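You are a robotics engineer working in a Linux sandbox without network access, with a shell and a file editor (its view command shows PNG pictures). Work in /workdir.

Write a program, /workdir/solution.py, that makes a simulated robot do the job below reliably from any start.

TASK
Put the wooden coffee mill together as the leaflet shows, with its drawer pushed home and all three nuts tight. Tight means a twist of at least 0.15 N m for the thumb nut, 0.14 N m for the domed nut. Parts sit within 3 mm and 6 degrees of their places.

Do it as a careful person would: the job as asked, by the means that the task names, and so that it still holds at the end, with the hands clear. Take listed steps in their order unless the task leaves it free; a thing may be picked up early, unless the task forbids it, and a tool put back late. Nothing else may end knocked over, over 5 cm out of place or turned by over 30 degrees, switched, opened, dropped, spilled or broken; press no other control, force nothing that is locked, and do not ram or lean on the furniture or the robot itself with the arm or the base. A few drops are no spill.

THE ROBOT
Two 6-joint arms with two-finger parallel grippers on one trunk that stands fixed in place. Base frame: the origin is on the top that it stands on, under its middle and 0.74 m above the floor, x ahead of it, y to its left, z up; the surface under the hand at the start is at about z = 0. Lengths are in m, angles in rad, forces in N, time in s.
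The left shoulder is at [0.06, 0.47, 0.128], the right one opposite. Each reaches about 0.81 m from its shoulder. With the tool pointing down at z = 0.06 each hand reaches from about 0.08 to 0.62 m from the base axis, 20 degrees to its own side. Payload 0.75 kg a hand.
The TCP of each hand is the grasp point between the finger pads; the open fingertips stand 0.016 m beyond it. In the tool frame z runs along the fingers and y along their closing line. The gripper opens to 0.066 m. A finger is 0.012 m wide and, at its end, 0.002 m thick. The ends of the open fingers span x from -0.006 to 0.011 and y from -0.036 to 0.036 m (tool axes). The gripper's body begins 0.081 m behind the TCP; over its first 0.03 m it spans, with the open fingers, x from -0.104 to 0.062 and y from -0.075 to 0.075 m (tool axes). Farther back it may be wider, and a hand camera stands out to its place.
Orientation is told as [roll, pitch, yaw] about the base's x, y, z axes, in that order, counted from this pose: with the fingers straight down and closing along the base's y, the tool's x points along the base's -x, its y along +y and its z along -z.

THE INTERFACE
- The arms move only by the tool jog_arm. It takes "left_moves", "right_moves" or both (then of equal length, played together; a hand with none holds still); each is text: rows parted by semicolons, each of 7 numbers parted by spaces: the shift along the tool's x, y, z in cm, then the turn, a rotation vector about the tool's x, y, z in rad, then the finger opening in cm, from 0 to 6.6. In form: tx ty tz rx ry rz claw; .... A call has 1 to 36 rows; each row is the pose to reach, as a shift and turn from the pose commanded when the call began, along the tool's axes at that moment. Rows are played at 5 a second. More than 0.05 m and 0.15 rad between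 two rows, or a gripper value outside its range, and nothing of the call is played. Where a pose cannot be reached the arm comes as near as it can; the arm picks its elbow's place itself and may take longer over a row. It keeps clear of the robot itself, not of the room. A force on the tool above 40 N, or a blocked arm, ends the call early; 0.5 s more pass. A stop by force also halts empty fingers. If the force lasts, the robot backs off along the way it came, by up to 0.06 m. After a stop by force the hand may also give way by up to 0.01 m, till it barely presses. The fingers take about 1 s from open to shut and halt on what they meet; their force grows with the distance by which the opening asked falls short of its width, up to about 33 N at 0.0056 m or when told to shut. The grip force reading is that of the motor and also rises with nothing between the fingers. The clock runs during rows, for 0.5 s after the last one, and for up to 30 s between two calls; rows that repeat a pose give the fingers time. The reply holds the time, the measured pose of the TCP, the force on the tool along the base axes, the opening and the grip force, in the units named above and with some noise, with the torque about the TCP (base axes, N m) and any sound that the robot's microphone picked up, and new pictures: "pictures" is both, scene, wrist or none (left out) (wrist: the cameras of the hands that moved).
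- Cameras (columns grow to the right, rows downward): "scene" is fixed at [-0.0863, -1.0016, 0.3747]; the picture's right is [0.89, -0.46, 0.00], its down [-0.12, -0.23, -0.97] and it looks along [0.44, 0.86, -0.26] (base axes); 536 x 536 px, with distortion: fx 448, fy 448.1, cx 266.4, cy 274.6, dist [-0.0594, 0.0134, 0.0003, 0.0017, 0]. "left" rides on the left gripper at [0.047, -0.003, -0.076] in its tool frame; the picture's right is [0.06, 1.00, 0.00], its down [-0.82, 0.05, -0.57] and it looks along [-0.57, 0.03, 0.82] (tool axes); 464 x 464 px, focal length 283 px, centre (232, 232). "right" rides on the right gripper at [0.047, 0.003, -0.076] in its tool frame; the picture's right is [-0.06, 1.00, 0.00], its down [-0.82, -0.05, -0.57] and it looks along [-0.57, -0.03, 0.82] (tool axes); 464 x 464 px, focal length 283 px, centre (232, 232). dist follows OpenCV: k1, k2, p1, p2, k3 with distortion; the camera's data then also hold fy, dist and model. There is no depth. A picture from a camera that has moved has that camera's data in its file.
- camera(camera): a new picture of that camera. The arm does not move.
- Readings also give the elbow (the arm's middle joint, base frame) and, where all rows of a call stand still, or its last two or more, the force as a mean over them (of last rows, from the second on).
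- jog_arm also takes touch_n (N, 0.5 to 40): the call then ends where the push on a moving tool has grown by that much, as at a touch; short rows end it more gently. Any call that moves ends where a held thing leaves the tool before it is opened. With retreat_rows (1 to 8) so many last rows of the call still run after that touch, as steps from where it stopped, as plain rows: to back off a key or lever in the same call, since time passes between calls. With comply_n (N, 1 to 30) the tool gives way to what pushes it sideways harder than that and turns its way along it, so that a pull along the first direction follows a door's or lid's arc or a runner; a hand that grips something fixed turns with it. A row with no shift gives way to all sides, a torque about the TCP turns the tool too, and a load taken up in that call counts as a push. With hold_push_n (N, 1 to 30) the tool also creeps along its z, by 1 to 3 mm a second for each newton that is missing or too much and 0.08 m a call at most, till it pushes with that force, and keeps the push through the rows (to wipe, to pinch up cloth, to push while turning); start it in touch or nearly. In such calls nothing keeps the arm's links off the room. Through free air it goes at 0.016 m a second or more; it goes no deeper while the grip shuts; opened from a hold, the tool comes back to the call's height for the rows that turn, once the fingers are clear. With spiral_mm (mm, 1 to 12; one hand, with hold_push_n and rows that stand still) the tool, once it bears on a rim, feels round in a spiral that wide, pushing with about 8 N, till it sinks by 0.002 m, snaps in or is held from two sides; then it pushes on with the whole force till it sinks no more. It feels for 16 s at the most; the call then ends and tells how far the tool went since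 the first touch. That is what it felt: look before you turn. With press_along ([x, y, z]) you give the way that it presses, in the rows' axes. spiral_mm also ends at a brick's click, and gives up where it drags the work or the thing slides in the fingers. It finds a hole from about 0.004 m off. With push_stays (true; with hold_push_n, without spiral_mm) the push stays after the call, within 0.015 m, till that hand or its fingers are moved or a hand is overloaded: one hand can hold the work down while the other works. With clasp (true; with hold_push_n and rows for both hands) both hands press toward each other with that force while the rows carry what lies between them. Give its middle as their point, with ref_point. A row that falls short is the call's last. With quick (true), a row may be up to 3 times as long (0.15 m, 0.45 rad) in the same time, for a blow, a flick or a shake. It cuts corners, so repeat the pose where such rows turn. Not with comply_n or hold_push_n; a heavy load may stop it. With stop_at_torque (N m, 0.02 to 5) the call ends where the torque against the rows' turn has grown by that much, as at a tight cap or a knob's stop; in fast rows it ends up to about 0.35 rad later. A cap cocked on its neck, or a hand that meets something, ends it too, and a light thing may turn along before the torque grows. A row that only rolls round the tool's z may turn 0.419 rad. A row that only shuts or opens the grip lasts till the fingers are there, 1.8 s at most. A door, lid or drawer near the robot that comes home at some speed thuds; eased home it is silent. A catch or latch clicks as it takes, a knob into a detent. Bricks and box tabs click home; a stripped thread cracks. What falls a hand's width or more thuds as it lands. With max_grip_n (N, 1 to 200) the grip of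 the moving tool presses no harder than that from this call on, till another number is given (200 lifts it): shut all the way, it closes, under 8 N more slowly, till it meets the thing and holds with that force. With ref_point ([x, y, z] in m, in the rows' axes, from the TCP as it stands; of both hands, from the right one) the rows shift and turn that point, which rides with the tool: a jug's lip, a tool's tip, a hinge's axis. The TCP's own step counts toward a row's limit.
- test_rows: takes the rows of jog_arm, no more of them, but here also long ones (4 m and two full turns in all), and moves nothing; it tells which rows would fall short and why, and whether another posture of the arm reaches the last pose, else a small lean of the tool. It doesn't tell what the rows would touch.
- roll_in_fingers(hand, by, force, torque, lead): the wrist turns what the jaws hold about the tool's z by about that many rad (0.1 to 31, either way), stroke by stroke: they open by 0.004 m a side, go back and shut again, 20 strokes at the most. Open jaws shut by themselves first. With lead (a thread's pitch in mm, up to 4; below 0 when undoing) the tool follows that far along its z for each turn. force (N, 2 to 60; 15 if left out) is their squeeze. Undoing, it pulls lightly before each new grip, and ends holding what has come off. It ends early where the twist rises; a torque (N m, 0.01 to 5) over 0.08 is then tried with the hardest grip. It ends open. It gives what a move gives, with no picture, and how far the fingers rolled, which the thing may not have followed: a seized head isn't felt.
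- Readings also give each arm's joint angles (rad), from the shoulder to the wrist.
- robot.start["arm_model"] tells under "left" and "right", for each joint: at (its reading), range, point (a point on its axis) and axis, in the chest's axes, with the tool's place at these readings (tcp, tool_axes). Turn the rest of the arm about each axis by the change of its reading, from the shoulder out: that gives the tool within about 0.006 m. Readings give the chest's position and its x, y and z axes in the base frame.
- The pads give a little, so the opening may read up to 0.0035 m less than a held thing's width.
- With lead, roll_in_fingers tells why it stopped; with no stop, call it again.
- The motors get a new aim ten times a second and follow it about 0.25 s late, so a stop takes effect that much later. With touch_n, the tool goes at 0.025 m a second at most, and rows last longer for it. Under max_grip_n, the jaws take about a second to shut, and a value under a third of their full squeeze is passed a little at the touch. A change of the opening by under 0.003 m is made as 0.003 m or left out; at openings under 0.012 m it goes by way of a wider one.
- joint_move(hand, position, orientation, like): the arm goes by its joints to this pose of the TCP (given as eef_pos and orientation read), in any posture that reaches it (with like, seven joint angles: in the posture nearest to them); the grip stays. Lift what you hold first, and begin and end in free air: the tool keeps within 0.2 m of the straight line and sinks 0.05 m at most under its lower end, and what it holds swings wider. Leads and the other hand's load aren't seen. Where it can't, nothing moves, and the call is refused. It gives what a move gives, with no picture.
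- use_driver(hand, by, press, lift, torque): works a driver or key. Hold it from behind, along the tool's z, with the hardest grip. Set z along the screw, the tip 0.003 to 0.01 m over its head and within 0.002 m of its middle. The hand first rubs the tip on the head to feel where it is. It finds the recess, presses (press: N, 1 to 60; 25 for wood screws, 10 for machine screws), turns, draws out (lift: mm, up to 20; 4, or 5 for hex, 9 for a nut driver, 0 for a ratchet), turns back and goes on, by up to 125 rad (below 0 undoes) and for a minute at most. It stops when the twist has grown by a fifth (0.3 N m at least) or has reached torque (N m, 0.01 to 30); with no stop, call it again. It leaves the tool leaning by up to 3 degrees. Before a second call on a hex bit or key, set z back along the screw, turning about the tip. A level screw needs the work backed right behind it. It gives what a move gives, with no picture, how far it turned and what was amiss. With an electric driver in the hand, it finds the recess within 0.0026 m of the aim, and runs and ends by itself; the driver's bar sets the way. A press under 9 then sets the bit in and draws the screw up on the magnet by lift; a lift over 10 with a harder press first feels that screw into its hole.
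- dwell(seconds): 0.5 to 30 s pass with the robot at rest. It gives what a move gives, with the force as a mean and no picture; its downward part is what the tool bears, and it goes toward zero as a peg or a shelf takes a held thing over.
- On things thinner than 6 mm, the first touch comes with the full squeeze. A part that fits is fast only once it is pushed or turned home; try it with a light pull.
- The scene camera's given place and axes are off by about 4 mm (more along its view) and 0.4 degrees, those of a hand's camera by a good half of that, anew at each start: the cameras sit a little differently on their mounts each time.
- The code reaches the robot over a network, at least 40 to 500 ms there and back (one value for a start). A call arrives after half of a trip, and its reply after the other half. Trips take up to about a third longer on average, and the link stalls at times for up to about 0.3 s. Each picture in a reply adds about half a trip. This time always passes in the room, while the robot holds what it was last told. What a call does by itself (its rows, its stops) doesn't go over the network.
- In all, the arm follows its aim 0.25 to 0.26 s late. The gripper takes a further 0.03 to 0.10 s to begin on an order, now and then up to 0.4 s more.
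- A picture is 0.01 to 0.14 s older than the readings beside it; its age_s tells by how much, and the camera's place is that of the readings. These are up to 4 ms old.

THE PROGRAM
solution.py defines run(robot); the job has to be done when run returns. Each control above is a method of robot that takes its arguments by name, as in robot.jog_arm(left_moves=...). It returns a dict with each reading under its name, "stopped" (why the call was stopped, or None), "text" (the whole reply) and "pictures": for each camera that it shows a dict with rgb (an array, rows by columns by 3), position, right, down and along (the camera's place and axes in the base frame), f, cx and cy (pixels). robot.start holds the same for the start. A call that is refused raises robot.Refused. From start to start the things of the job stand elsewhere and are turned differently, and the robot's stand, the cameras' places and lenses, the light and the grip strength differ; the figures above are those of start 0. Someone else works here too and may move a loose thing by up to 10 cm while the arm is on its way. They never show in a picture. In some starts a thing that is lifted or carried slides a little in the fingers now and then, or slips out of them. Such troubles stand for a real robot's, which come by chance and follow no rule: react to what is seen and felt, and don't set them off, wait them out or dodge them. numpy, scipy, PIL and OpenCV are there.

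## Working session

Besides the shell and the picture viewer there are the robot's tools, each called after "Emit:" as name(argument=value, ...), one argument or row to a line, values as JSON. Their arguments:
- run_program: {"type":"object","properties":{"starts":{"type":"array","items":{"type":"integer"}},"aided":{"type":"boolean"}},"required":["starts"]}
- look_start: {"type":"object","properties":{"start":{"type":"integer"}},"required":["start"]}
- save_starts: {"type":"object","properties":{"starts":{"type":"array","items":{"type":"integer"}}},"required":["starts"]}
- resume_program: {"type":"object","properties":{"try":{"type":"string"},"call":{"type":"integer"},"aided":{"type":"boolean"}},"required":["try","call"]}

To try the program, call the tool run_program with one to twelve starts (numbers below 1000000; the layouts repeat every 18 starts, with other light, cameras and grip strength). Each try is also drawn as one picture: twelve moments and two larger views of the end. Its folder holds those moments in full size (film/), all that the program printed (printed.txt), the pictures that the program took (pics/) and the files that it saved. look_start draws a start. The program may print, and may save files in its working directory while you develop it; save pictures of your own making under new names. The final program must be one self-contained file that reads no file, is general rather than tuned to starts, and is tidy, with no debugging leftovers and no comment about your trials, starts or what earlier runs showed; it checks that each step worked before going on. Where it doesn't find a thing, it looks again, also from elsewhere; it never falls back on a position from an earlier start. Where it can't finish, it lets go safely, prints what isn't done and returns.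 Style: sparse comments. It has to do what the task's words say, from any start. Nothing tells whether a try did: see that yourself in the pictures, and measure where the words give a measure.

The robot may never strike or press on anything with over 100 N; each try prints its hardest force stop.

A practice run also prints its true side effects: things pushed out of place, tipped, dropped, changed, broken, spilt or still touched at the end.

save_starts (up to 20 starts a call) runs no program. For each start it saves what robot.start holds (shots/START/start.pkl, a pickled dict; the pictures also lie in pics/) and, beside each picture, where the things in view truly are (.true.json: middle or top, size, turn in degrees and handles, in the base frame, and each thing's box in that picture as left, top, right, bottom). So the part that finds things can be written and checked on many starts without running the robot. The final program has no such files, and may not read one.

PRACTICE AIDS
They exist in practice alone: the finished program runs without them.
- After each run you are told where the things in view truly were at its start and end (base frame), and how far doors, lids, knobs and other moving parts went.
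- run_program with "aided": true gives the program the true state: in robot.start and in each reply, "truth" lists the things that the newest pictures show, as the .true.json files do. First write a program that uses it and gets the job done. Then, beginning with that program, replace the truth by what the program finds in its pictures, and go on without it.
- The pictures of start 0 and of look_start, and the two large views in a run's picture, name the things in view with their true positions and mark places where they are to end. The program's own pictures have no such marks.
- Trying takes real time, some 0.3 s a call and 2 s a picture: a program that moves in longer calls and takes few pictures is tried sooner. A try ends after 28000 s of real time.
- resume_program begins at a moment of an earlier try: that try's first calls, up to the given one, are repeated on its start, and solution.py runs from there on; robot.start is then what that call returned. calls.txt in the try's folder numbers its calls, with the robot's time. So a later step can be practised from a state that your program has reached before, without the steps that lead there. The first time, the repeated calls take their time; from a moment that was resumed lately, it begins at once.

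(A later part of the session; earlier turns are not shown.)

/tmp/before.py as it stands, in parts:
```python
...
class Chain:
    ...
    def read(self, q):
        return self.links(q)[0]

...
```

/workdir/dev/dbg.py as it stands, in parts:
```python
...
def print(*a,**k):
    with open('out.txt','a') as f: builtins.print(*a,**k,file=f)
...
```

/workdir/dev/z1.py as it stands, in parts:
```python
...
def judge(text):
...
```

Emit:
resume_program(
  try="065_start277",
  call=175,
  aided=true,
)

```text
start 277: the program ran to its end; ended at 1022 s after 192 calls; force stops 0; side effects: none; picture: runs/069_start277/film.png
truly, at the start (base frame, m): mill box middle [0.22, -0.016, 0.077], turned -119.0 degrees; grounds drawer middle [0.287, 0.319, 0.031], turned -97.0 degrees; burr ring middle [0.404, 0.319, 0.027], turned -97.0 degrees; burr shaft middle [0.377, 0.222, 0.075], turned -97.0 degrees; brass hopper middle [0.242, 0.188, 0.027], turned -97.0 degrees; shaft bridge middle [0.416, -0.29, 0.026], turned -93.0 degrees; notched collar middle [0.291, -0.373, 0.015], turned -93.0 degrees; mill crank middle [0.338, -0.279, 0.04], turned -93.0 degrees; domed nut middle [0.234, -0.32, 0.02], turned -93.0 degrees; thumb nut middle [0.251, -0.201, 0.016], turned -93.0 degrees; thumb nut middle [0.247, -0.261, 0.016], turned -93.0 degrees; mill fittings board middle [0.326, -0.285, 0.011], turned -93.0 degrees; mill parts board middle [0.32, 0.249, 0.012], turned -97.0 degrees; box mill leaflet middle [0.627, -0.386, 0.133], turned -91.0 degrees
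truly, at the end (base frame, m): mill box middle [0.203, -0.061, 0.077], turned -122.0 degrees; grounds drawer middle [0.185, -0.051, 0.031], turned -122.0 degrees; burr ring middle [0.205, -0.062, 0.092], turned -175.0 degrees; burr shaft middle [0.204, -0.062, 0.117], turned 150.0 degrees; brass hopper middle [0.205, -0.062, 0.116], turned -136.0 degrees; shaft bridge middle [0.416, -0.29, 0.026], turned -93.0 degrees; notched collar middle [0.291, -0.373, 0.015], turned -93.0 degrees; mill crank middle [0.338, -0.279, 0.04], turned -93.0 degrees; domed nut middle [0.234, -0.32, 0.02], turned -93.0 degrees; thumb nut middle [0.251, -0.201, 0.016], turned -93.0 degrees; thumb nut middle [0.247, -0.261, 0.016], turned -93.0 degrees; mill fittings board middle [0.326, -0.285, 0.011], turned -93.0 degrees; mill parts board middle [0.32, 0.249, 0.012], turned -97.0 degrees; box mill leaflet middle [0.627, -0.386, 0.133], turned -91.0 degrees
```

```bash
cd /workdir; ./o 069 | cut -c1-260; cp dev/final_063.py solution.py
```

```text
## /workdir/runs/069_start277/out.txt
[176] plan burr shaft cost 0.22 yaw [-32. -69.] lean 10.0
[182] settled 1 [ 0.2 -0.5 0.8]
[186] closed [-0.3 -0.3 0.2] width 0.0033 29.8
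[188] load 0.73/0.76 121 [-1.1 0.3 0.5 6.7 -8.4 29.7]
[190] load 0.26/0.33 173 [ 0.2 -1.6 0.5 11. -4.5 -12.9] [ -9.8 -0.3 9.9 2.9 -122.2 8.3]
[200] sunk to 49.2 [ 3.4 -3. -20. -25.5 2.5]
Trouble with the burr shaft: the burr shaft has slid in the fingers.
 TRUTH mill box [0.203, -0.061] -122/0; burr shaft [-285 -108 19] 259/97
[206] find box 0.83 423 [-21.3 -19.6 -0.1 122.7]
[212] inspect burr shaft 3 0.35/0.35 409.0 tilt 83 [434. 208. 29.]
[220] scan burr shaft [0.3894 0.2206] 0.65 0.60 0.55 0.54 0.51
[226] inspect burr shaft 3 0.68/0.69 421.0 tilt 96 [267. 241. 20.]
 TRUTH mill box [0.203, -0.061] -122/0; burr shaft [-285 -108 19] 259/97
[226] turn over burr shaft cost 0.41 width 0.027 tilts [96. 95.] leans [4. 5.] [0.312 0.2397 0.0261]
[232] settled 1 [ 0.5 -0.2 0.7]
[236] closed [-1.9 -1.1 4.1] width 0.0352 30.1
Trouble with the burr shaft: the left fingers missed their hold.
 TRUTH mill box [0.203, -0.061] -122/0; burr shaft [-287 -107 20] 179/96
[242] find box 0.83 452 [-0.1 -0.3 -0.4 1.4]
[248] inspect burr shaft 3 0.60/0.70 389.0 tilt 96 [269. 241. 18.]
 TRUTH mill box [0.203, -0.061] -122/0; burr shaft [-287 -107 20] 179/96
[248] turn over burr shaft cost 0.73 width 0.0112 tilts [96. 95.] leans [26. 25.] [0.312 0.2397 0.0261]
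[254] settled 1 [ 0. -0.1 0.2]
[258] closed [ 0.3 -0.9 0.3] width 0.0104 30.0
[260] load 0.83/0.82 191 [ -0.1 0.4 0.5 -23.7 -2.8 15.2]
[262] settled 1 [ 0.2 0.1 -0.6]
[272] inspect burr shaft 3 0.63/0.69 417.0 tilt 95 [350. 291. 18.]
 TRUTH mill box [0.203, -0.061] -122/0; burr shaft [-372 -63 19] 114/96
[272] turn over burr shaft cost 0.39 width 0.027 tilts [95. 95.] leans [8. 5.] [0.312 0.2397 0.0261]
[279] settled 1.25 [-0.3 0.5 -0.6]
[283] closed [-1.6 -1.1 -0.7] width 0.0263 29.9
[285] load 0.61/0.78 165 [ -0.7 0.7 -0.3 1.9 10.2 -18.6] [ -3.9 0.4 6.3 0.2 79.9 -10.9]
[290] settled 1.5 [-0.6 -0.1 -0.5]
[300] inspect burr shaft 3 0.69/0.70 427.0 tilt 96 [349. 295. 20.]
 TRUTH mill box [0.203, -0.061] -122/0; burr shaft [-374 -65 20] 154/97
[300] plan burr shaft cost 2.67 yaw [ 52. -31.] lean 50.0
[300] plan burr shaft cost 2.67 yaw [ 52. -31.] lean 50.0
[306] settled 1 [ 0.2 -0.4 0.4]
[310] closed [-1. 0.6 0.1] width 0.0104 29.8
[312] load 0.69/0.75 240 [-0.2 -0.3 0.2 1.2 -4.5 -1.5] [ 1. -0.3 -1.2 56.1 13.6 46.7]
[314] load 0.76/0.78 243 [ -1. 0.4 0.6 58.5 -18.2 62.4]
[316] load 0.71/0.72 239 [-0.2 0.1 -0.2 31.2 -5.4 35.7]
[322] settled 2 [-0.3 0.4 -0.7]
[334] sunk to -0.7 [ 1.5 -0.9 -7.8 -14.2 -2.3]
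[338] seated burr shaft 0.78 229 [ 0.2 0.2 -0.4 5.1 9.3 -32.4]
 TRUTH mill box [0.203, -0.061] -122/0; burr shaft [ -1 1 117] 272/0
[338] plan hopper cost 0.49 yaw [ -61. -108.] lean 15.0
[343] settled 1 [0.2 0.3 0.9]
[347] closed [ 1.5 0.1 -0.1] width 0.0019 30.1
[349] load 0.51/0.83 618 [ 2. -0. -1.2 -27.8 31.6 0. ] [ 1.9 0.2 -0.9 -21.6 -9.9 -0. ]
[351] load 0.81/0.81 624 [ 1.7 0.4 -0.4 -22.6 -13.4 -0. ]
[353] load 0.79/0.79 623 [ 1.7 0.4 -0.4 -24.1 -12.6 -0. ]
[356] settled 1.25 [ 0. -0.3 1.1]
[361] sunk to -1.4 [ 1.1 -1.5 -12.9 -2.2 3. ]
[365] seated hopper 0.81 595 [ 1.8 -1.3 -0.4 -5.8 1.3 -0. ]
 TRUTH mill box [0.203, -0.061] -122/0; brass hopper [ 0 2 116] -14/0
 TRUTH mill box [0.203, -0.061] -122/0; grounds drawer [ 1 -21 31] 0/0; burr ring [ 0 2 92] -53/0; burr shaft [ 0 1 117] 272/0; brass hopper [ 0 2 116] -14/0; shaft bridge [ 81 302 26] 29/0; notched collar [218 240 15] 29/0; mill crank [113 230 40] 29/0; domed
```

```bash
cd /workdir; ./f; diff dev/final_063.py solution.py; cp solution.py dev/final_070.py; awk 'length>120' solution.py | wc -l; grep -n "open(\|pickle\|truth\|note(\|tell(" solution.py | grep -v "self.note(\|def note"
```

```text
ok 2185 lines
574c574,575
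<     falls, holds, goal = ((0, 96.5),), straddles((0, 0, 56), 11.2, ACROSS) + straddles((0, 0, 20), 27, ACROSS), 1.68
---
>     falls, goal = ((0, 96.5), (0, 83), (0, 105)), 1.68
>     holds = straddles((0, 0, 56), 11.2, ACROSS) + straddles((0, 0, 20), 27, ACROSS)
747c748
<         self.load, self.grasped = None, None
---
>         self.load, self.grasped, self.held = None, None, 0.0
1007,1008c1008,1009
<         self.dome = DomedNut()
<         self.steps = [self.drawer, Ring(), self.shaft, Hopper(), Bridge(), ThumbNut(-0.05), ThumbNut(0.05),
---
>         self.hopper, self.dome = Hopper(), DomedNut()
>         self.steps = [self.drawer, Ring(), self.shaft, self.hopper, Bridge(), ThumbNut(-0.05), ThumbNut(0.05),
1055a1057,1063
>                     return q
>             return None
> 
>         def lengthen(*ways):
>             for way in ways:
>                 q = rise(way)
>                 if q is not None:
1066c1074
<                 rise(way)
---
>                 lengthen(way)
1071c1079
<             rise(min(ways, key=lambda way: arm.chain.true(way[-1])[2, 3]))
---
>             lengthen(*sorted(ways, key=lambda way: arm.chain.true(way[-1])[2, 3]))
1508c1516,1517
<         arm.load, arm.grasped, part.origin = (part, grip), [grip], apply(part.T, part.middle)
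---
>         arm.load, arm.grasped, arm.held = (part, grip), [grip], arm.width
>         part.origin = apply(part.T, part.middle)
1510c1519,1531
<         self.sight_load(arm, arm.look())
---
>         self.mind_load(arm, arm.look(), 0.0)
> 
>     def mind_load(self, arm, view, least=0.4):
>         """Keep track of the part in the hand; if it has slid too far, lower it where it came from and let go."""
>         if self.sight_load(arm, view) >= least and abs(arm.width - arm.held) < 0.002:
>             return
>         part, grip = arm.load[0], arm.grasped[0]
>         goal, height = part.T @ inv(grip), part.radius + 0.02
>         arm.load = part, shift(z=part.radius) @ grip
>         self.travel(arm, shift(z=height) @ goal)
>         self.sink(arm, goal, height, 0.004)
>         self.release(arm)
>         raise Trouble('the %s has slid in the fingers' % part.name)
1700c1721
<         lean = np.interp(out, (0, 0.045), (0.4, 0.2))
---
>         lean = np.interp(out, (0, 0.045), (0.53 if self.hopper.mounted else 0.4, 0.2))
1747c1768
<             self.sight_load(arm, arm.look())
---
>             self.mind_load(arm, arm.look())
1795a1817,1828
>     def review_drawer(self):
>         """Push the drawer home again if a jolt has let it slide out."""
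>         arm, drawer, B = self.left, self.drawer, self.box.T
>         self.park(self.right)
>         arm.opening = OPEN
>         front = apply(B, (0, -0.06, 0.06))
>         views = (self.look_at(arm, front, yaw_of(B) + np.pi / 2 - turn, 0.85, 0.2) for turn in (0.6, 0.9, 0.3, 1.2))
>         view = next(filter(None, views), None)
>         if view is None or self.sight_drawer(view) > 0.0018:
>             drawer.side, drawer.pushed = max((1, -1), key=lambda side: self.push_room(B, side, 0.04)), False
>             self.push_drawer()
> 
1827c1860
<             self.sight_load(arm, view)
---
>             self.mind_load(arm, view)
1834c1867
<             self.sight_load(arm, view)
---
>             self.mind_load(arm, view)
1859c1892
<         if found.score < 0.35 or not part.seated(inv(B @ part.seat) @ found.T):
---
>         if found.score < LIKELY or not part.seated(inv(B @ part.seat) @ found.T):
2131c2164,2165
<     job, done = Job(robot), 0
---
>     job = Job(robot)
>     undone = list(job.steps)
2136c2170,2173
<             done += 1
---
>             undone.remove(part)
>         undone.append(job.drawer)
>         job.review_drawer()
>         undone.clear()
2145,2146c2182,2183
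<     if done < len(job.steps):
<         print('Not done: %s.' % ', '.join(part.name for part in job.steps[done:]))
---
>     if undone:
>         print('Not done: %s.' % ', '.join(part.name for part in undone))
0
```

Emit:
run_program(
  starts=[284,285,286,287,288,289,290,291,292,293,294,295],
)

```text
start 284: the program ran to its end; ended at 1858 s after 759 calls; force stops 0; side effects: none; picture: runs/070_start284/film.png
truly, at the start (base frame, m): mill box middle [0.231, -0.081, 0.077], turned -92.0 degrees; grounds drawer middle [0.271, 0.313, 0.031], turned -95.0 degrees; burr ring middle [0.388, 0.319, 0.027], turned -95.0 degrees; burr shaft middle [0.365, 0.221, 0.075], turned -95.0 degrees; brass hopper middle [0.232, 0.181, 0.027], turned -95.0 degrees; shaft bridge middle [0.415, -0.33, 0.026], turned -90.0 degrees; notched collar middle [0.295, -0.42, 0.015], turned -90.0 degrees; mill crank middle [0.337, -0.324, 0.04], turned -90.0 degrees; domed nut middle [0.235, -0.37, 0.02], turned -90.0 degrees; thumb nut middle [0.245, -0.31, 0.016], turned -90.0 degrees; box mill leaflet middle [0.607, -0.392, 0.133], turned -98.0 degrees; mill fittings board middle [0.325, -0.33, 0.011], turned -90.0 degrees; mill parts board middle [0.307, 0.245, 0.012], turned -95.0 degrees
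truly, at the end (base frame, m): mill box middle [0.27, -0.07, 0.077], turned -111.0 degrees; grounds drawer middle [0.251, -0.063, 0.031], turned -111.0 degrees; burr ring middle [0.272, -0.07, 0.092], turned -161.0 degrees; burr shaft middle [0.271, -0.071, 0.117], turned -121.0 degrees; brass hopper middle [0.271, -0.069, 0.116], turned -142.0 degrees; shaft bridge middle [0.271, -0.07, 0.138], turned -112.0 degrees; notched collar middle [0.271, -0.071, 0.154], turned -28.0 degrees; mill crank middle [0.255, -0.112, 0.177], turned -111.0 degrees; domed nut middle [0.271, -0.072, 0.178], turned -156.0 degrees; thumb nut middle [0.289, -0.023, 0.147], turned -69.0 degrees; thumb nut middle [0.253, -0.117, 0.147], turned -69.0 degrees; mill fittings board middle [0.325, -0.33, 0.011], turned -90.0 degrees; mill parts board middle [0.307, 0.245, 0.012], turned -95.0 degrees; box mill leaflet middle [0.607, -0.392, 0.133], turned -98.0 degrees
truly, parts that move: pink cake box right front ear turns from 90 (shut) to 0 (open) degrees: -0 at the start, -0 to -0 on the way, -0 at the end; pink cake box front wall turns from 90 (shut) to 0 (open) degrees: 0 at the start, 0 to 0 on the way, 0 at the end; pink cake box right outer wall turns from 90 (shut) to 0 (open) degrees: 0 at the start, 0 to 0 on the way, 0 at the end
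Trouble with the thumb nut: the box is not where it was.
Trouble with the domed nut: the domed nut is not where it was.
The mill is together.

start 285: the program ran to its end; ended at 2429 s after 996 calls; force stops 0; side effects: none; picture: runs/070_start285/film.png
truly, at the start (base frame, m): mill box middle [0.242, -0.041, 0.077], turned -110.0 degrees; grounds drawer middle [0.277, 0.272, 0.031], turned -95.0 degrees; burr ring middle [0.393, 0.276, 0.027], turned -95.0 degrees; burr shaft middle [0.369, 0.178, 0.075], turned -95.0 degrees; brass hopper middle [0.235, 0.14, 0.027], turned -95.0 degrees; shaft bridge middle [0.417, -0.341, 0.026], turned -82.0 degrees; notched collar middle [0.311, -0.447, 0.015], turned -82.0 degrees; mill crank middle [0.339, -0.346, 0.04], turned -82.0 degrees; domed nut middle [0.245, -0.406, 0.02], turned -82.0 degrees; thumb nut middle [0.238, -0.286, 0.016], turned -82.0 degrees; thumb nut middle [0.246, -0.345, 0.016], turned -82.0 degrees; box mill leaflet middle [0.608, -0.405, 0.133], turned -96.0 degrees; mill fittings board middle [0.328, -0.354, 0.011], turned -82.0 degrees; mill parts board middle [0.311, 0.203, 0.012], turned -95.0 degrees
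truly, at the end (base frame, m): mill box middle [0.25, -0.067, 0.077], turned -125.0 degrees; grounds drawer middle [0.234, -0.055, 0.031], turned -125.0 degrees; burr ring middle [0.25, -0.068, 0.092], turned -146.0 degrees; burr shaft middle [0.25, -0.068, 0.117], turned -135.0 degrees; brass hopper middle [0.25, -0.068, 0.116], turned -140.0 degrees; shaft bridge middle [0.25, -0.068, 0.138], turned -126.0 degrees; notched collar middle [0.25, -0.069, 0.154], turned -50.0 degrees; mill crank middle [0.225, -0.105, 0.178], turned -125.0 degrees; domed nut middle [0.25, -0.069, 0.178], turned -133.0 degrees; thumb nut middle [0.279, -0.027, 0.147], turned -91.0 degrees; thumb nut middle [0.222, -0.109, 0.147], turned -60.0 degrees; mill fittings board middle [0.328, -0.354, 0.011], turned -82.0 degrees; mill parts board middle [0.311, 0.203, 0.012], turned -95.0 degrees; box mill leaflet middle [0.608, -0.405, 0.133], turned -96.0 degrees
The mill is together.

start 286: the program ran to its end; ended at 1671 s after 688 calls; force stops 0; side effects: none; picture: runs/070_start286/film.png
truly, at the start (base frame, m): mill box middle [0.259, -0.036, 0.077], turned -116.0 degrees; grounds drawer middle [0.276, 0.31, 0.031], turned -89.0 degrees; burr ring middle [0.392, 0.328, 0.027], turned -89.0 degrees; burr shaft middle [0.379, 0.228, 0.075], turned -89.0 degrees; brass hopper middle [0.25, 0.175, 0.027], turned -89.0 degrees; shaft bridge middle [0.416, -0.307, 0.026], turned -97.0 degrees; notched collar middle [0.286, -0.382, 0.015], turned -97.0 degrees; mill crank middle [0.339, -0.291, 0.04], turned -97.0 degrees; domed nut middle [0.232, -0.325, 0.02], turned -97.0 degrees; thumb nut middle [0.257, -0.207, 0.016], turned -97.0 degrees; thumb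 nut middle [0.25, -0.267, 0.016], turned -97.0 degrees; mill fittings board middle [0.327, -0.296, 0.011], turned -97.0 degrees; mill parts board middle [0.319, 0.246, 0.012], turned -89.0 degrees; box mill leaflet middle [0.64, -0.384, 0.133], turned -90.0 degrees
truly, at the end (base frame, m): mill box middle [0.26, -0.069, 0.077], turned -121.0 degrees; grounds drawer middle [0.243, -0.058, 0.031], turned -121.0 degrees; burr ring middle [0.26, -0.069, 0.092], turned -135.0 degrees; burr shaft middle [0.261, -0.07, 0.117], turned -131.0 degrees; brass hopper middle [0.261, -0.069, 0.116], turned -151.0 degrees; shaft bridge middle [0.261, -0.07, 0.138], turned -121.0 degrees; notched collar middle [0.261, -0.071, 0.154], turned -41.0 degrees; mill crank middle [0.238, -0.108, 0.178], turned -121.0 degrees; domed nut middle [0.26, -0.071, 0.178], turned 164.0 degrees; thumb nut middle [0.235, -0.112, 0.147], turned -101.0 degrees; thumb nut middle [0.286, -0.027, 0.147], turned -87.0 degrees; mill fittings board middle [0.327, -0.296, 0.011], turned -97.0 degrees; mill parts board middle [0.319, 0.246, 0.012], turned -89.0 degrees; box mill leaflet middle [0.64, -0.384, 0.133], turned -90.0 degrees
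The mill is together.

start 287: the program ran to its end; ended at 1329 s after 602 calls; force stops 0; side effects: none; picture: runs/070_start287/film.png
truly, at the start (base frame, m): mill box middle [0.231, -0.08, 0.077], turned -91.0 degrees; grounds drawer middle [0.272, 0.285, 0.031], turned -105.0 degrees; burr ring middle [0.388, 0.27, 0.027], turned -105.0 degrees; burr shaft middle [0.348, 0.177, 0.075], turned -105.0 degrees; brass hopper middle [0.209, 0.162, 0.027], turned -105.0 degrees; shaft bridge middle [0.417, -0.328, 0.026], turned -80.0 degrees; notched collar middle [0.314, -0.437, 0.015], turned -80.0 degrees; mill crank middle [0.339, -0.335, 0.04], turned -80.0 degrees; domed nut middle [0.247, -0.398, 0.02], turned -80.0 degrees; thumb nut middle [0.236, -0.278, 0.016], turned -80.0 degrees; thumb nut middle [0.246, -0.337, 0.016], turned -80.0 degrees; mill fittings board middle [0.329, -0.344, 0.011], turned -80.0 degrees; mill parts board middle [0.295, 0.212, 0.012], turned -105.0 degrees; box mill leaflet middle [0.618, -0.416, 0.133], turned -91.0 degrees
truly, at the end (base frame, m): mill box middle [0.244, -0.073, 0.077], turned -94.0 degrees; grounds drawer middle [0.223, -0.072, 0.031], turned -94.0 degrees; burr ring middle [0.245, -0.073, 0.092], turned -156.0 degrees; burr shaft middle [0.245, -0.074, 0.117], turned 166.0 degrees; brass hopper middle [0.246, -0.073, 0.116], turned -123.0 degrees; shaft bridge middle [0.245, -0.073, 0.138], turned -95.0 degrees; notched collar middle [0.245, -0.074, 0.154], turned -10.0 degrees; mill crank middle [0.241, -0.118, 0.178], turned -94.0 degrees; domed nut middle [0.245, -0.074, 0.178], turned -169.0 degrees; thumb nut middle [0.241, -0.123, 0.147], turned -41.0 degrees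; thumb nut middle [0.248, -0.023, 0.147], turned -32.0 degrees; mill fittings board middle [0.329, -0.344, 0.011], turned -80.0 degrees; mill parts board middle [0.294, 0.213, 0.012], turned -105.0 degrees; box mill leaflet middle [0.618, -0.416, 0.133], turned -91.0 degrees
Trouble with the thumb nut: the thumb nut is not where it was.
The mill is together.

start 288: the program ran to its end; ended at 2650 s after 1025 calls; force stops 0; side effects: none; picture: runs/070_start288/film.png
truly, at the start (base frame, m): mill box middle [0.219, -0.058, 0.077], turned -106.0 degrees; grounds drawer middle [0.283, 0.267, 0.031], turned -92.0 degrees; burr ring middle [0.399, 0.277, 0.027], turned -92.0 degrees; burr shaft middle [0.38, 0.178, 0.075], turned -92.0 degrees; shaft bridge middle [0.415, -0.33, 0.026], turned -90.0 degrees; notched collar middle [0.295, -0.42, 0.015], turned -90.0 degrees; mill crank middle [0.337, -0.324, 0.04], turned -90.0 degrees; domed nut middle [0.235, -0.37, 0.02], turned -90.0 degrees; thumb nut middle [0.245, -0.25, 0.016], turned -90.0 degrees; thumb nut middle [0.245, -0.31, 0.016], turned -90.0 degrees; mill fittings board middle [0.325, -0.33, 0.011], turned -90.0 degrees; box mill leaflet middle [0.622, -0.386, 0.133], turned -91.0 degrees; mill parts board middle [0.321, 0.201, 0.012], turned -92.0 degrees
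truly, at the end (base frame, m): mill box middle [0.231, -0.082, 0.077], turned -138.0 degrees; grounds drawer middle [0.218, -0.066, 0.031], turned -138.0 degrees; burr ring middle [0.232, -0.083, 0.092], turned -159.0 degrees; burr shaft middle [0.231, -0.084, 0.117], turned -147.0 degrees; brass hopper middle [0.233, -0.084, 0.116], turned -154.0 degrees; shaft bridge middle [0.232, -0.084, 0.138], turned -138.0 degrees; notched collar middle [0.231, -0.084, 0.154], turned -53.0 degrees; mill crank middle [0.199, -0.114, 0.177], turned -138.0 degrees; domed nut middle [0.231, -0.084, 0.178], turned -160.0 degrees; thumb nut middle [0.269, -0.05, 0.147], turned -46.0 degrees; thumb nut middle [0.194, -0.116, 0.147], turned -97.0 degrees; mill fittings board middle [0.325, -0.33, 0.011], turned -90.0 degrees; mill parts board middle [0.321, 0.201, 0.012], turned -92.0 degrees; box mill leaflet middle [0.622, -0.386, 0.133], turned -91.0 degrees
Trouble with the hopper: the hopper slipped out of the fingers.
Trouble with the thumb nut: the thumb nut is not where it was.
Trouble with the thumb nut: the right hand was stopped: stopped in row 4 (right hand): the held thing left the tool; the commanded pose is now the measured one.
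Trouble with the domed nut: the right hand was stopped: stopped in row 1 (right hand): the held thing left the tool; the commanded pose is now the measured one.
The mill is together.

start 289: the program ran to its end; ended at 2239 s after 944 calls; force stops 0; side effects: none; picture: runs/070_start289/film.png
truly, at the start (base frame, m): mill box middle [0.231, -0.03, 0.077], turned -102.0 degrees; grounds drawer middle [0.279, 0.267, 0.031], turned -89.0 degrees; burr ring middle [0.395, 0.285, 0.027], turned -89.0 degrees; burr shaft middle [0.382, 0.184, 0.075], turned -89.0 degrees; brass hopper middle [0.253, 0.132, 0.027], turned -89.0 degrees; shaft bridge middle [0.417, -0.333, 0.026], turned -89.0 degrees; notched collar middle [0.298, -0.424, 0.015], turned -89.0 degrees; mill crank middle [0.339, -0.327, 0.04], turned -89.0 degrees; domed nut middle [0.237, -0.375, 0.02], turned -89.0 degrees; thumb nut middle [0.246, -0.255, 0.016], turned -89.0 degrees; thumb nut middle [0.246, -0.315, 0.016], turned -89.0 degrees; mill fittings board middle [0.327, -0.334, 0.011], turned -89.0 degrees; mill parts board middle [0.321, 0.203, 0.012], turned -89.0 degrees; box mill leaflet middle [0.578, -0.438, 0.133], turned -92.0 degrees
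truly, at the end (base frame, m): mill box middle [0.246, -0.066, 0.077], turned -121.0 degrees; grounds drawer middle [0.229, -0.055, 0.031], turned -121.0 degrees; burr ring middle [0.247, -0.067, 0.092], turned -135.0 degrees; burr shaft middle [0.247, -0.067, 0.117], turned -131.0 degrees; brass hopper middle [0.247, -0.067, 0.116], turned -151.0 degrees; shaft bridge middle [0.247, -0.067, 0.138], turned -121.0 degrees; notched collar middle [0.247, -0.068, 0.154], turned -43.0 degrees; mill crank middle [0.225, -0.105, 0.178], turned -121.0 degrees; domed nut middle [0.247, -0.068, 0.178], turned -170.0 degrees; thumb nut middle [0.272, -0.024, 0.147], turned -76.0 degrees; thumb nut middle [0.221, -0.11, 0.147], turned -82.0 degrees; mill fittings board middle [0.327, -0.334, 0.011], turned -89.0 degrees; mill parts board middle [0.321, 0.203, 0.012], turned -89.0 degrees; box mill leaflet middle [0.578, -0.438, 0.133], turned -92.0 degrees
Trouble with the crank: the crank slipped out of the fingers.
The mill is together.

start 290: the program ran to its end; ended at 1454 s after 601 calls; force stops 0; side effects: none; picture: runs/070_start290/film.png
truly, at the start (base frame, m): mill box middle [0.267, 0.027, 0.077], turned -93.0 degrees; grounds drawer middle [0.275, 0.358, 0.031], turned -97.0 degrees; burr ring middle [0.392, 0.359, 0.027], turned -97.0 degrees; burr shaft middle [0.365, 0.261, 0.075], turned -97.0 degrees; brass hopper middle [0.23, 0.228, 0.027], turned -97.0 degrees; shaft bridge middle [0.417, -0.299, 0.026], turned -87.0 degrees; notched collar middle [0.302, -0.395, 0.015], turned -87.0 degrees; mill crank middle [0.339, -0.296, 0.04], turned -87.0 degrees; domed nut middle [0.239, -0.348, 0.02], turned -87.0 degrees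; thumb nut middle [0.243, -0.228, 0.016], turned -87.0 degrees; thumb nut middle [0.246, -0.288, 0.016], turned -87.0 degrees; mill fittings board middle [0.327, -0.304, 0.011], turned -87.0 degrees; mill parts board middle [0.308, 0.288, 0.012], turned -97.0 degrees; box mill leaflet middle [0.617, -0.387, 0.133], turned -88.0 degrees
truly, at the end (base frame, m): mill box middle [0.275, -0.067, 0.077], turned -89.0 degrees; grounds drawer middle [0.254, -0.068, 0.031], turned -89.0 degrees; burr ring middle [0.276, -0.067, 0.092], turned -141.0 degrees; burr shaft middle [0.276, -0.068, 0.117], turned -97.0 degrees; brass hopper middle [0.276, -0.066, 0.116], turned -105.0 degrees; shaft bridge middle [0.276, -0.068, 0.138], turned -88.0 degrees; notched collar middle [0.276, -0.069, 0.154], turned -94.0 degrees; mill crank middle [0.278, -0.112, 0.178], turned -87.0 degrees; domed nut middle [0.276, -0.069, 0.178], turned 167.0 degrees; thumb nut middle [0.275, -0.017, 0.147], turned -76.0 degrees; thumb nut middle [0.277, -0.117, 0.147], turned -45.0 degrees; mill parts board middle [0.308, 0.289, 0.012], turned -97.0 degrees; mill fittings board middle [0.327, -0.304, 0.011], turned -87.0 degrees; box mill leaflet middle [0.617, -0.387, 0.133], turned -88.0 degrees
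Trouble with the thumb nut: the box is not where it was.
The mill is together.

start 291: the program ran to its end; ended at 1470 s after 639 calls; force stops 0; side effects: none; picture: runs/070_start291/film.png
truly, at the start (base frame, m): mill box middle [0.233, -0.046, 0.077], turned -118.0 degrees; grounds drawer middle [0.274, 0.339, 0.031], turned -88.0 degrees; burr ring middle [0.389, 0.358, 0.027], turned -88.0 degrees; burr shaft middle [0.378, 0.258, 0.075], turned -88.0 degrees; brass hopper middle [0.25, 0.203, 0.027], turned -88.0 degrees; shaft bridge middle [0.415, -0.28, 0.026], turned -90.0 degrees; notched collar middle [0.295, -0.37, 0.015], turned -90.0 degrees; mill crank middle [0.337, -0.274, 0.04], turned -90.0 degrees; domed nut middle [0.235, -0.32, 0.02], turned -90.0 degrees; thumb nut middle [0.245, -0.2, 0.016], turned -90.0 degrees; thumb nut middle [0.245, -0.26, 0.016], turned -90.0 degrees; mill fittings board middle [0.325, -0.28, 0.011], turned -90.0 degrees; mill parts board middle [0.317, 0.275, 0.012], turned -88.0 degrees; box mill leaflet middle [0.601, -0.395, 0.133], turned -90.0 degrees
truly, at the end (base frame, m): mill box middle [0.238, -0.047, 0.077], turned -130.0 degrees; grounds drawer middle [0.223, -0.033, 0.031], turned -130.0 degrees; burr ring middle [0.239, -0.048, 0.092], turned -160.0 degrees; burr shaft middle [0.238, -0.048, 0.117], turned -141.0 degrees; brass hopper middle [0.24, -0.048, 0.116], turned -100.0 degrees; shaft bridge middle [0.239, -0.048, 0.138], turned -131.0 degrees; notched collar middle [0.238, -0.048, 0.154], turned -50.0 degrees; mill crank middle [0.21, -0.081, 0.178], turned -130.0 degrees; domed nut middle [0.238, -0.048, 0.178], turned 119.0 degrees; thumb nut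 middle [0.206, -0.086, 0.147], turned -87.0 degrees; thumb nut middle [0.271, -0.01, 0.147], turned -105.0 degrees; mill parts board middle [0.317, 0.275, 0.012], turned -88.0 degrees; mill fittings board middle [0.325, -0.28, 0.011], turned -90.0 degrees; box mill leaflet middle [0.601, -0.395, 0.133], turned -90.0 degrees
Trouble with the hopper: the hopper slipped out of the fingers.
Trouble with the thumb nut: the thumb nut slipped out of the fingers.
The mill is together.

start 292: the program ran to its end; ended at 1539 s after 614 calls; force stops 0; side effects: none; picture: runs/070_start292/film.png
truly, at the start (base frame, m): mill box middle [0.227, -0.039, 0.077], turned -83.0 degrees; grounds drawer middle [0.275, 0.27, 0.031], turned -85.0 degrees; burr ring middle [0.389, 0.296, 0.027], turned -85.0 degrees; burr shaft middle [0.383, 0.195, 0.075], turned -85.0 degrees; brass hopper middle [0.259, 0.133, 0.027], turned -85.0 degrees; shaft bridge middle [0.415, -0.33, 0.026], turned -90.0 degrees; notched collar middle [0.295, -0.42, 0.015], turned -90.0 degrees; mill crank middle [0.337, -0.324, 0.04], turned -90.0 degrees; domed nut middle [0.235, -0.37, 0.02], turned -90.0 degrees; thumb nut middle [0.245, -0.25, 0.016], turned -90.0 degrees; thumb nut middle [0.245, -0.31, 0.016], turned -90.0 degrees; mill fittings board middle [0.325, -0.33, 0.011], turned -90.0 degrees; box mill leaflet middle [0.581, -0.419, 0.133], turned -92.0 degrees; mill parts board middle [0.322, 0.209, 0.012], turned -85.0 degrees
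truly, at the end (base frame, m): mill box middle [0.241, -0.063, 0.077], turned -93.0 degrees; grounds drawer middle [0.221, -0.063, 0.031], turned -93.0 degrees; burr ring middle [0.241, -0.063, 0.092], turned -133.0 degrees; burr shaft middle [0.242, -0.063, 0.117], turned -103.0 degrees; brass hopper middle [0.242, -0.063, 0.116], turned -60.0 degrees; shaft bridge middle [0.241, -0.063, 0.138], turned -93.0 degrees; notched collar middle [0.242, -0.064, 0.154], turned -17.0 degrees; mill crank middle [0.239, -0.107, 0.178], turned -93.0 degrees; domed nut middle [0.242, -0.064, 0.178], turned -168.0 degrees; thumb nut middle [0.245, -0.013, 0.147], turned -65.0 degrees; thumb nut middle [0.239, -0.113, 0.147], turned -50.0 degrees; mill fittings board middle [0.325, -0.33, 0.011], turned -90.0 degrees; mill parts board middle [0.321, 0.21, 0.012], turned -84.0 degrees; box mill leaflet middle [0.581, -0.419, 0.133], turned -92.0 degrees
The mill is together.

start 293: the program ran to its end; ended at 1652 s after 683 calls; force stops 0; side effects: none; picture: runs/070_start293/film.png
truly, at the start (base frame, m): mill box middle [0.259, -0.094, 0.077], turned -92.0 degrees; grounds drawer middle [0.28, 0.267, 0.031], turned -90.0 degrees; burr ring middle [0.396, 0.282, 0.027], turned -90.0 degrees; burr shaft middle [0.381, 0.182, 0.075], turned -90.0 degrees; brass hopper middle [0.251, 0.132, 0.027], turned -90.0 degrees; shaft bridge middle [0.413, -0.354, 0.026], turned -98.0 degrees; notched collar middle [0.282, -0.427, 0.015], turned -98.0 degrees; mill crank middle [0.336, -0.337, 0.04], turned -98.0 degrees; domed nut middle [0.229, -0.37, 0.02], turned -98.0 degrees; thumb nut middle [0.255, -0.252, 0.016], turned -98.0 degrees; thumb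 nut middle [0.247, -0.312, 0.016], turned -98.0 degrees; mill parts board middle [0.321, 0.202, 0.012], turned -90.0 degrees; mill fittings board middle [0.324, -0.342, 0.011], turned -98.0 degrees; box mill leaflet middle [0.598, -0.437, 0.133], turned -91.0 degrees
truly, at the end (base frame, m): mill box middle [0.261, -0.079, 0.077], turned -96.0 degrees; grounds drawer middle [0.241, -0.077, 0.031], turned -97.0 degrees; burr ring middle [0.262, -0.079, 0.092], turned -141.0 degrees; burr shaft middle [0.262, -0.079, 0.117], turned -106.0 degrees; brass hopper middle [0.263, -0.08, 0.116], turned -140.0 degrees; shaft bridge middle [0.262, -0.079, 0.138], turned -96.0 degrees; notched collar middle [0.262, -0.08, 0.153], turned -12.0 degrees; mill crank middle [0.257, -0.123, 0.178], turned -97.0 degrees; domed nut middle [0.262, -0.079, 0.178], turned 171.0 degrees; thumb nut middle [0.256, -0.129, 0.147], turned -63.0 degrees; thumb nut middle [0.268, -0.029, 0.147], turned -62.0 degrees; mill fittings board middle [0.324, -0.342, 0.011], turned -98.0 degrees; mill parts board middle [0.321, 0.202, 0.012], turned -90.0 degrees; box mill leaflet middle [0.598, -0.437, 0.133], turned -91.0 degrees
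Trouble with the hopper: the hopper is not where it was.
The mill is together.

start 294: the program ran to its end; ended at 1678 s after 640 calls; force stops 0; side effects: none; picture: runs/070_start294/film.png
truly, at the start (base frame, m): mill box middle [0.256, -0.089, 0.077], turned -55.0 degrees; grounds drawer middle [0.276, 0.276, 0.031], turned -92.0 degrees; burr ring middle [0.393, 0.288, 0.027], turned -92.0 degrees; burr shaft middle [0.375, 0.188, 0.075], turned -92.0 degrees; brass hopper middle [0.243, 0.142, 0.027], turned -92.0 degrees; shaft bridge middle [0.416, -0.319, 0.026], turned -86.0 degrees; notched collar middle [0.303, -0.417, 0.015], turned -86.0 degrees; mill crank middle [0.338, -0.318, 0.04], turned -86.0 degrees; domed nut middle [0.239, -0.371, 0.02], turned -86.0 degrees; thumb nut middle [0.241, -0.25, 0.016], turned -86.0 degrees; thumb nut middle [0.245, -0.31, 0.016], turned -86.0 degrees; box mill leaflet middle [0.626, -0.394, 0.133], turned -85.0 degrees; mill fittings board middle [0.327, -0.325, 0.011], turned -86.0 degrees; mill parts board middle [0.315, 0.21, 0.012], turned -92.0 degrees
truly, at the end (base frame, m): mill box middle [0.274, -0.064, 0.077], turned -75.0 degrees; grounds drawer middle [0.254, -0.068, 0.031], turned -75.0 degrees; burr ring middle [0.275, -0.064, 0.092], turned -138.0 degrees; burr shaft middle [0.275, -0.064, 0.117], turned -85.0 degrees; brass hopper middle [0.275, -0.064, 0.116], turned -120.0 degrees; shaft bridge middle [0.275, -0.064, 0.138], turned -75.0 degrees; notched collar middle [0.275, -0.065, 0.154], turned -82.0 degrees; mill crank middle [0.286, -0.107, 0.178], turned -75.0 degrees; domed nut middle [0.275, -0.065, 0.178], turned 172.0 degrees; thumb nut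 middle [0.262, -0.016, 0.147], turned -31.0 degrees; thumb nut middle [0.287, -0.112, 0.147], turned -44.0 degrees; mill fittings board middle [0.327, -0.325, 0.011], turned -86.0 degrees; mill parts board middle [0.315, 0.21, 0.012], turned -92.0 degrees; box mill leaflet middle [0.626, -0.394, 0.133], turned -85.0 degrees
Trouble with the hopper: the hopper is not where it was.
The mill is together.

start 295: the program ran to its end; ended at 1655 s after 726 calls; force stops 0; side effects: none; picture: runs/070_start295/film.png
truly, at the start (base frame, m): mill box middle [0.22, -0.016, 0.077], turned -119.0 degrees; grounds drawer middle [0.287, 0.319, 0.031], turned -97.0 degrees; burr ring middle [0.404, 0.319, 0.027], turned -97.0 degrees; burr shaft middle [0.377, 0.222, 0.075], turned -97.0 degrees; brass hopper middle [0.242, 0.188, 0.027], turned -97.0 degrees; shaft bridge middle [0.416, -0.29, 0.026], turned -93.0 degrees; notched collar middle [0.291, -0.373, 0.015], turned -93.0 degrees; mill crank middle [0.338, -0.279, 0.04], turned -93.0 degrees; domed nut middle [0.234, -0.32, 0.02], turned -93.0 degrees; thumb nut middle [0.251, -0.201, 0.016], turned -93.0 degrees; thumb nut middle [0.247, -0.261, 0.016], turned -93.0 degrees; mill fittings board middle [0.326, -0.285, 0.011], turned -93.0 degrees; mill parts board middle [0.32, 0.249, 0.012], turned -97.0 degrees; box mill leaflet middle [0.627, -0.386, 0.133], turned -91.0 degrees
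truly, at the end (base frame, m): mill box middle [0.225, -0.054, 0.077], turned -132.0 degrees; grounds drawer middle [0.211, -0.04, 0.031], turned -132.0 degrees; burr ring middle [0.226, -0.055, 0.092], turned -154.0 degrees; burr shaft middle [0.225, -0.054, 0.117], turned -142.0 degrees; brass hopper middle [0.227, -0.055, 0.116], turned -134.0 degrees; shaft bridge middle [0.226, -0.054, 0.138], turned -132.0 degrees; notched collar middle [0.225, -0.055, 0.154], turned -49.0 degrees; mill crank middle [0.196, -0.087, 0.178], turned -132.0 degrees; domed nut middle [0.225, -0.055, 0.178], turned 158.0 degrees; thumb nut middle [0.259, -0.017, 0.147], turned -105.0 degrees; thumb nut middle [0.192, -0.092, 0.147], turned -95.0 degrees; mill fittings board middle [0.326, -0.285, 0.011], turned -93.0 degrees; mill parts board middle [0.32, 0.249, 0.012], turned -97.0 degrees; box mill leaflet middle [0.627, -0.386, 0.133], turned -91.0 degrees
The mill is together.
```

```bash
cd /workdir; cat dev/z1.py; ls runs/070_start284; python3 dev/z1.py 070
```

```text
import numpy as np,sys
# per start: box x y yaw | drawer x y z yaw | ring | shaft | hopper | bridge(x y z yaw) | collar | crank(x y z yaw) | dome | nut | nut   (mm, degrees)
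def judge(text):
    for line in text.strip().split('\n'):
        s,rest=line.split(':'); P=[np.array(p.split(),float) for p in rest.split('|')]
        bx,by,yaw=P[0]; a=np.radians(yaw); R=np.array([[np.cos(a),np.sin(a)],[-np.sin(a),np.cos(a)]])
        want=[(0,-20,31),(0,1,92),(0,1,117),(0,1,116),(0,1,138),(0,1,154),(43.5,1,178),(0,1,178),None,None]
        d=[];t=[]
        for p,w in zip(P[1:],want):
            l=np.r_[R@(p[:2]-(bx,by)),p[2]]
            d.append(np.linalg.norm(l-(w or (np.sign(l[0])*50,1,147))))
            if len(p)>3: t.append(abs((p[3]-yaw+90)%180-90))
        print(s,'worst %.1f mm'%max(d),np.round(d,1),'turns',t)
calls.txt
film
film.png
pics
printed.txt
solution.py
```

```bash
cd /workdir; cat > dev/z3.py <<'E'
exec(open('/workdir/dev/z1.py').read())
judge('''
284: 270 -70 -111|251 -63 31 -111|272 -70 92|271 -71 117|271 -69 116|271 -70 138 -112|271 -71 154|255 -112 177 -111|271 -72 178|289 -23 147|253 -117 147
285: 250 -67 -125|234 -55 31 -125|250 -68 92|250 -68 117|250 -68 116|250 -68 138 -126|250 -69 154|225 -105 178 -125|250 -69 178|279 -27 147|222 -109 147
286: 260 -69 -121|243 -58 31 -121|260 -69 92|261 -70 117|261 -69 116|261 -70 138 -121|261 -71 154|238 -108 178 -121|260 -71 178|235 -112 147|286 -27 147
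287: 244 -73 -94|223 -72 31 -94|245 -73 92|245 -74 117|246 -73 116|245 -73 138 -95|245 -74 154|241 -118 178 -94|245 -74 178|241 -123 147|248 -23 147
288: 231 -82 -138|218 -66 31 -138|232 -83 92|231 -84 117|233 -84 116|232 -84 138 -138|231 -84 154|199 -114 177 -138|231 -84 178|269 -50 147|194 -116 147
289: 246 -66 -121|229 -55 31 -121|247 -67 92|247 -67 117|247 -67 116|247 -67 138 -121|247 -68 154|225 -105 178 -121|247 -68 178|272 -24 147|221 -110 147
290: 275 -67 -89|254 -68 31 -89|276 -67 92|276 -68 117|276 -66 116|276 -68 138 -88|276 -69 154|278 -112 178 -87|276 -69 178|275 -17 147|277 -117 147
291: 238 -47 -130|223 -33 31 -130|239 -48 92|238 -48 117|240 -48 116|239 -48 138 -131|238 -48 154|210 -81 178 -130|238 -48 178|206 -86 147|271 -10 147
292: 241 -63 -93|221 -63 31 -93|241 -63 92|242 -63 117|242 -63 116|241 -63 138 -93|242 -64 154|239 -107 178 -93|242 -64 178|245 -13 147|239 -113 147
293: 261 -79 -96|241 -77 31 -97|262 -79 92|262 -79 117|263 -80 116|262 -79 138 -96|262 -80 153|257 -123 178 -97|262 -79 178|256 -129 147|268 -29 147
294: 274 -64 -75|254 -68 31 -75|275 -64 92|275 -64 117|275 -64 116|275 -64 138 -75|275 -65 154|286 -107 178 -75|275 -65 178|262 -16 147|287 -112 147
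295: 225 -54 -132|211 -40 31 -132|226 -55 92|225 -54 117|227 -55 116|226 -54 138 -132|225 -55 154|196 -87 178 -132|225 -55 178|259 -17 147|192 -92 147
''')
E
python3 dev/z3.py; for s in runs/070_*; do echo "## $s"; cat $s/printed.txt; done; ls runs/070_start284/film; python3 -c "
from PIL import Image
print(Image.open('runs/070_start284/film.png').size)"
```

```text
284 worst 1.6 mm [0.4 1.1 0.6 1.4 0.4 0.6 1.5 1.6 0.7 0. ] turns [np.float64(0.0), np.float64(1.0), np.float64(0.0)]
285 worst 2.0 mm [0.7 0.9 0.9 0.9 0.9 1.6 2.  1.6 0.6 0.5] turns [np.float64(0.0), np.float64(1.0), np.float64(0.0)]
286 worst 1.7 mm [0.7 1.  0.5 0.5 0.5 1.5 1.3 1.7 0.4 0.7] turns [np.float64(0.0), np.float64(0.0), np.float64(0.0)]
287 worst 1.8 mm [1.1 0.1 0.9 1.  0.1 0.9 1.8 0.9 0.5 0.5] turns [np.float64(0.0), np.float64(1.0), np.float64(0.0)]
288 worst 2.4 mm [1.2 0.4 1.4 1.8 1.3 1.4 2.4 1.4 0.7 0.5] turns [np.float64(0.0), np.float64(0.0), np.float64(0.0)]
289 worst 1.5 mm [0.7 0.5 0.5 0.5 0.5 1.5 1.3 1.5 0.7 0.6] turns [np.float64(0.0), np.float64(0.0), np.float64(0.0)]
290 worst 2.0 mm [1.2 0.  1.  1.  1.  2.  2.  2.  0.1 0.1] turns [np.float64(0.0), np.float64(1.0), np.float64(2.0)]
291 worst 1.3 mm [1.2 0.4 0.8 1.3 0.4 0.8 0.8 0.8 0.6 0.7] turns [np.float64(0.0), np.float64(1.0), np.float64(0.0)]
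292 worst 1.0 mm [1.  1.  0.1 0.1 1.  0.9 0.9 0.9 0.4 0.4] turns [np.float64(0.0), np.float64(0.0), np.float64(0.0)]
293 worst 1.3 mm [0.1 0.1 0.1 1.3 0.1 1.3 0.8 0.1 0.8 0.9] turns [np.float64(1.0), np.float64(0.0), np.float64(1.0)]
294 worst 1.4 mm [1.4 0.3 0.3 0.3 0.3 1.3 1.3 1.3 0.6 0.9] turns [np.float64(0.0), np.float64(0.0), np.float64(0.0)]
295 worst 1.3 mm [1.1 0.4 1.  1.3 0.7 0.8 0.6 0.8 0.5 0.3] turns [np.float64(0.0), np.float64(0.0), np.float64(0.0)]
## runs/070_start284
Trouble with the thumb nut: the box is not where it was.
Trouble with the domed nut: the domed nut is not where it was.
The mill is together.
## runs/070_start285
The mill is together.
## runs/070_start286
The mill is together.
## runs/070_start287
Trouble with the thumb nut: the thumb nut is not where it was.
The mill is together.
## runs/070_start288
Trouble with the hopper: the hopper slipped out of the fingers.
Trouble with the thumb nut: the thumb nut is not where it was.
Trouble with the thumb nut: the right hand was stopped: stopped in row 4 (right hand): the held thing left the tool; the commanded pose is now the measured one.
Trouble with the domed nut: the right hand was stopped: stopped in row 1 (right hand): the held thing left the tool; the commanded pose is now the measured one.
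The mill is together.
## runs/070_start289
Trouble with the crank: the crank slipped out of the fingers.
The mill is together.
## runs/070_start290
Trouble with the thumb nut: the box is not where it was.
The mill is together.
## runs/070_start291
Trouble with the hopper: the hopper slipped out of the fingers.
Trouble with the thumb nut: the thumb nut slipped out of the fingers.
The mill is together.
## runs/070_start292
The mill is together.
## runs/070_start293
Trouble with the hopper: the hopper is not where it was.
The mill is together.
## runs/070_start294
Trouble with the hopper: the hopper is not where it was.
The mill is together.
## runs/070_start295
The mill is together.
00_0s.png
01_55s.png
02_107s.png
03_176s.png
04_296s.png
05_466s.png
06_646s.png
07_891s.png
08_1100s.png
09_1360s.png
10_1590s.png
11_1858s.png
(1280, 1000)
```

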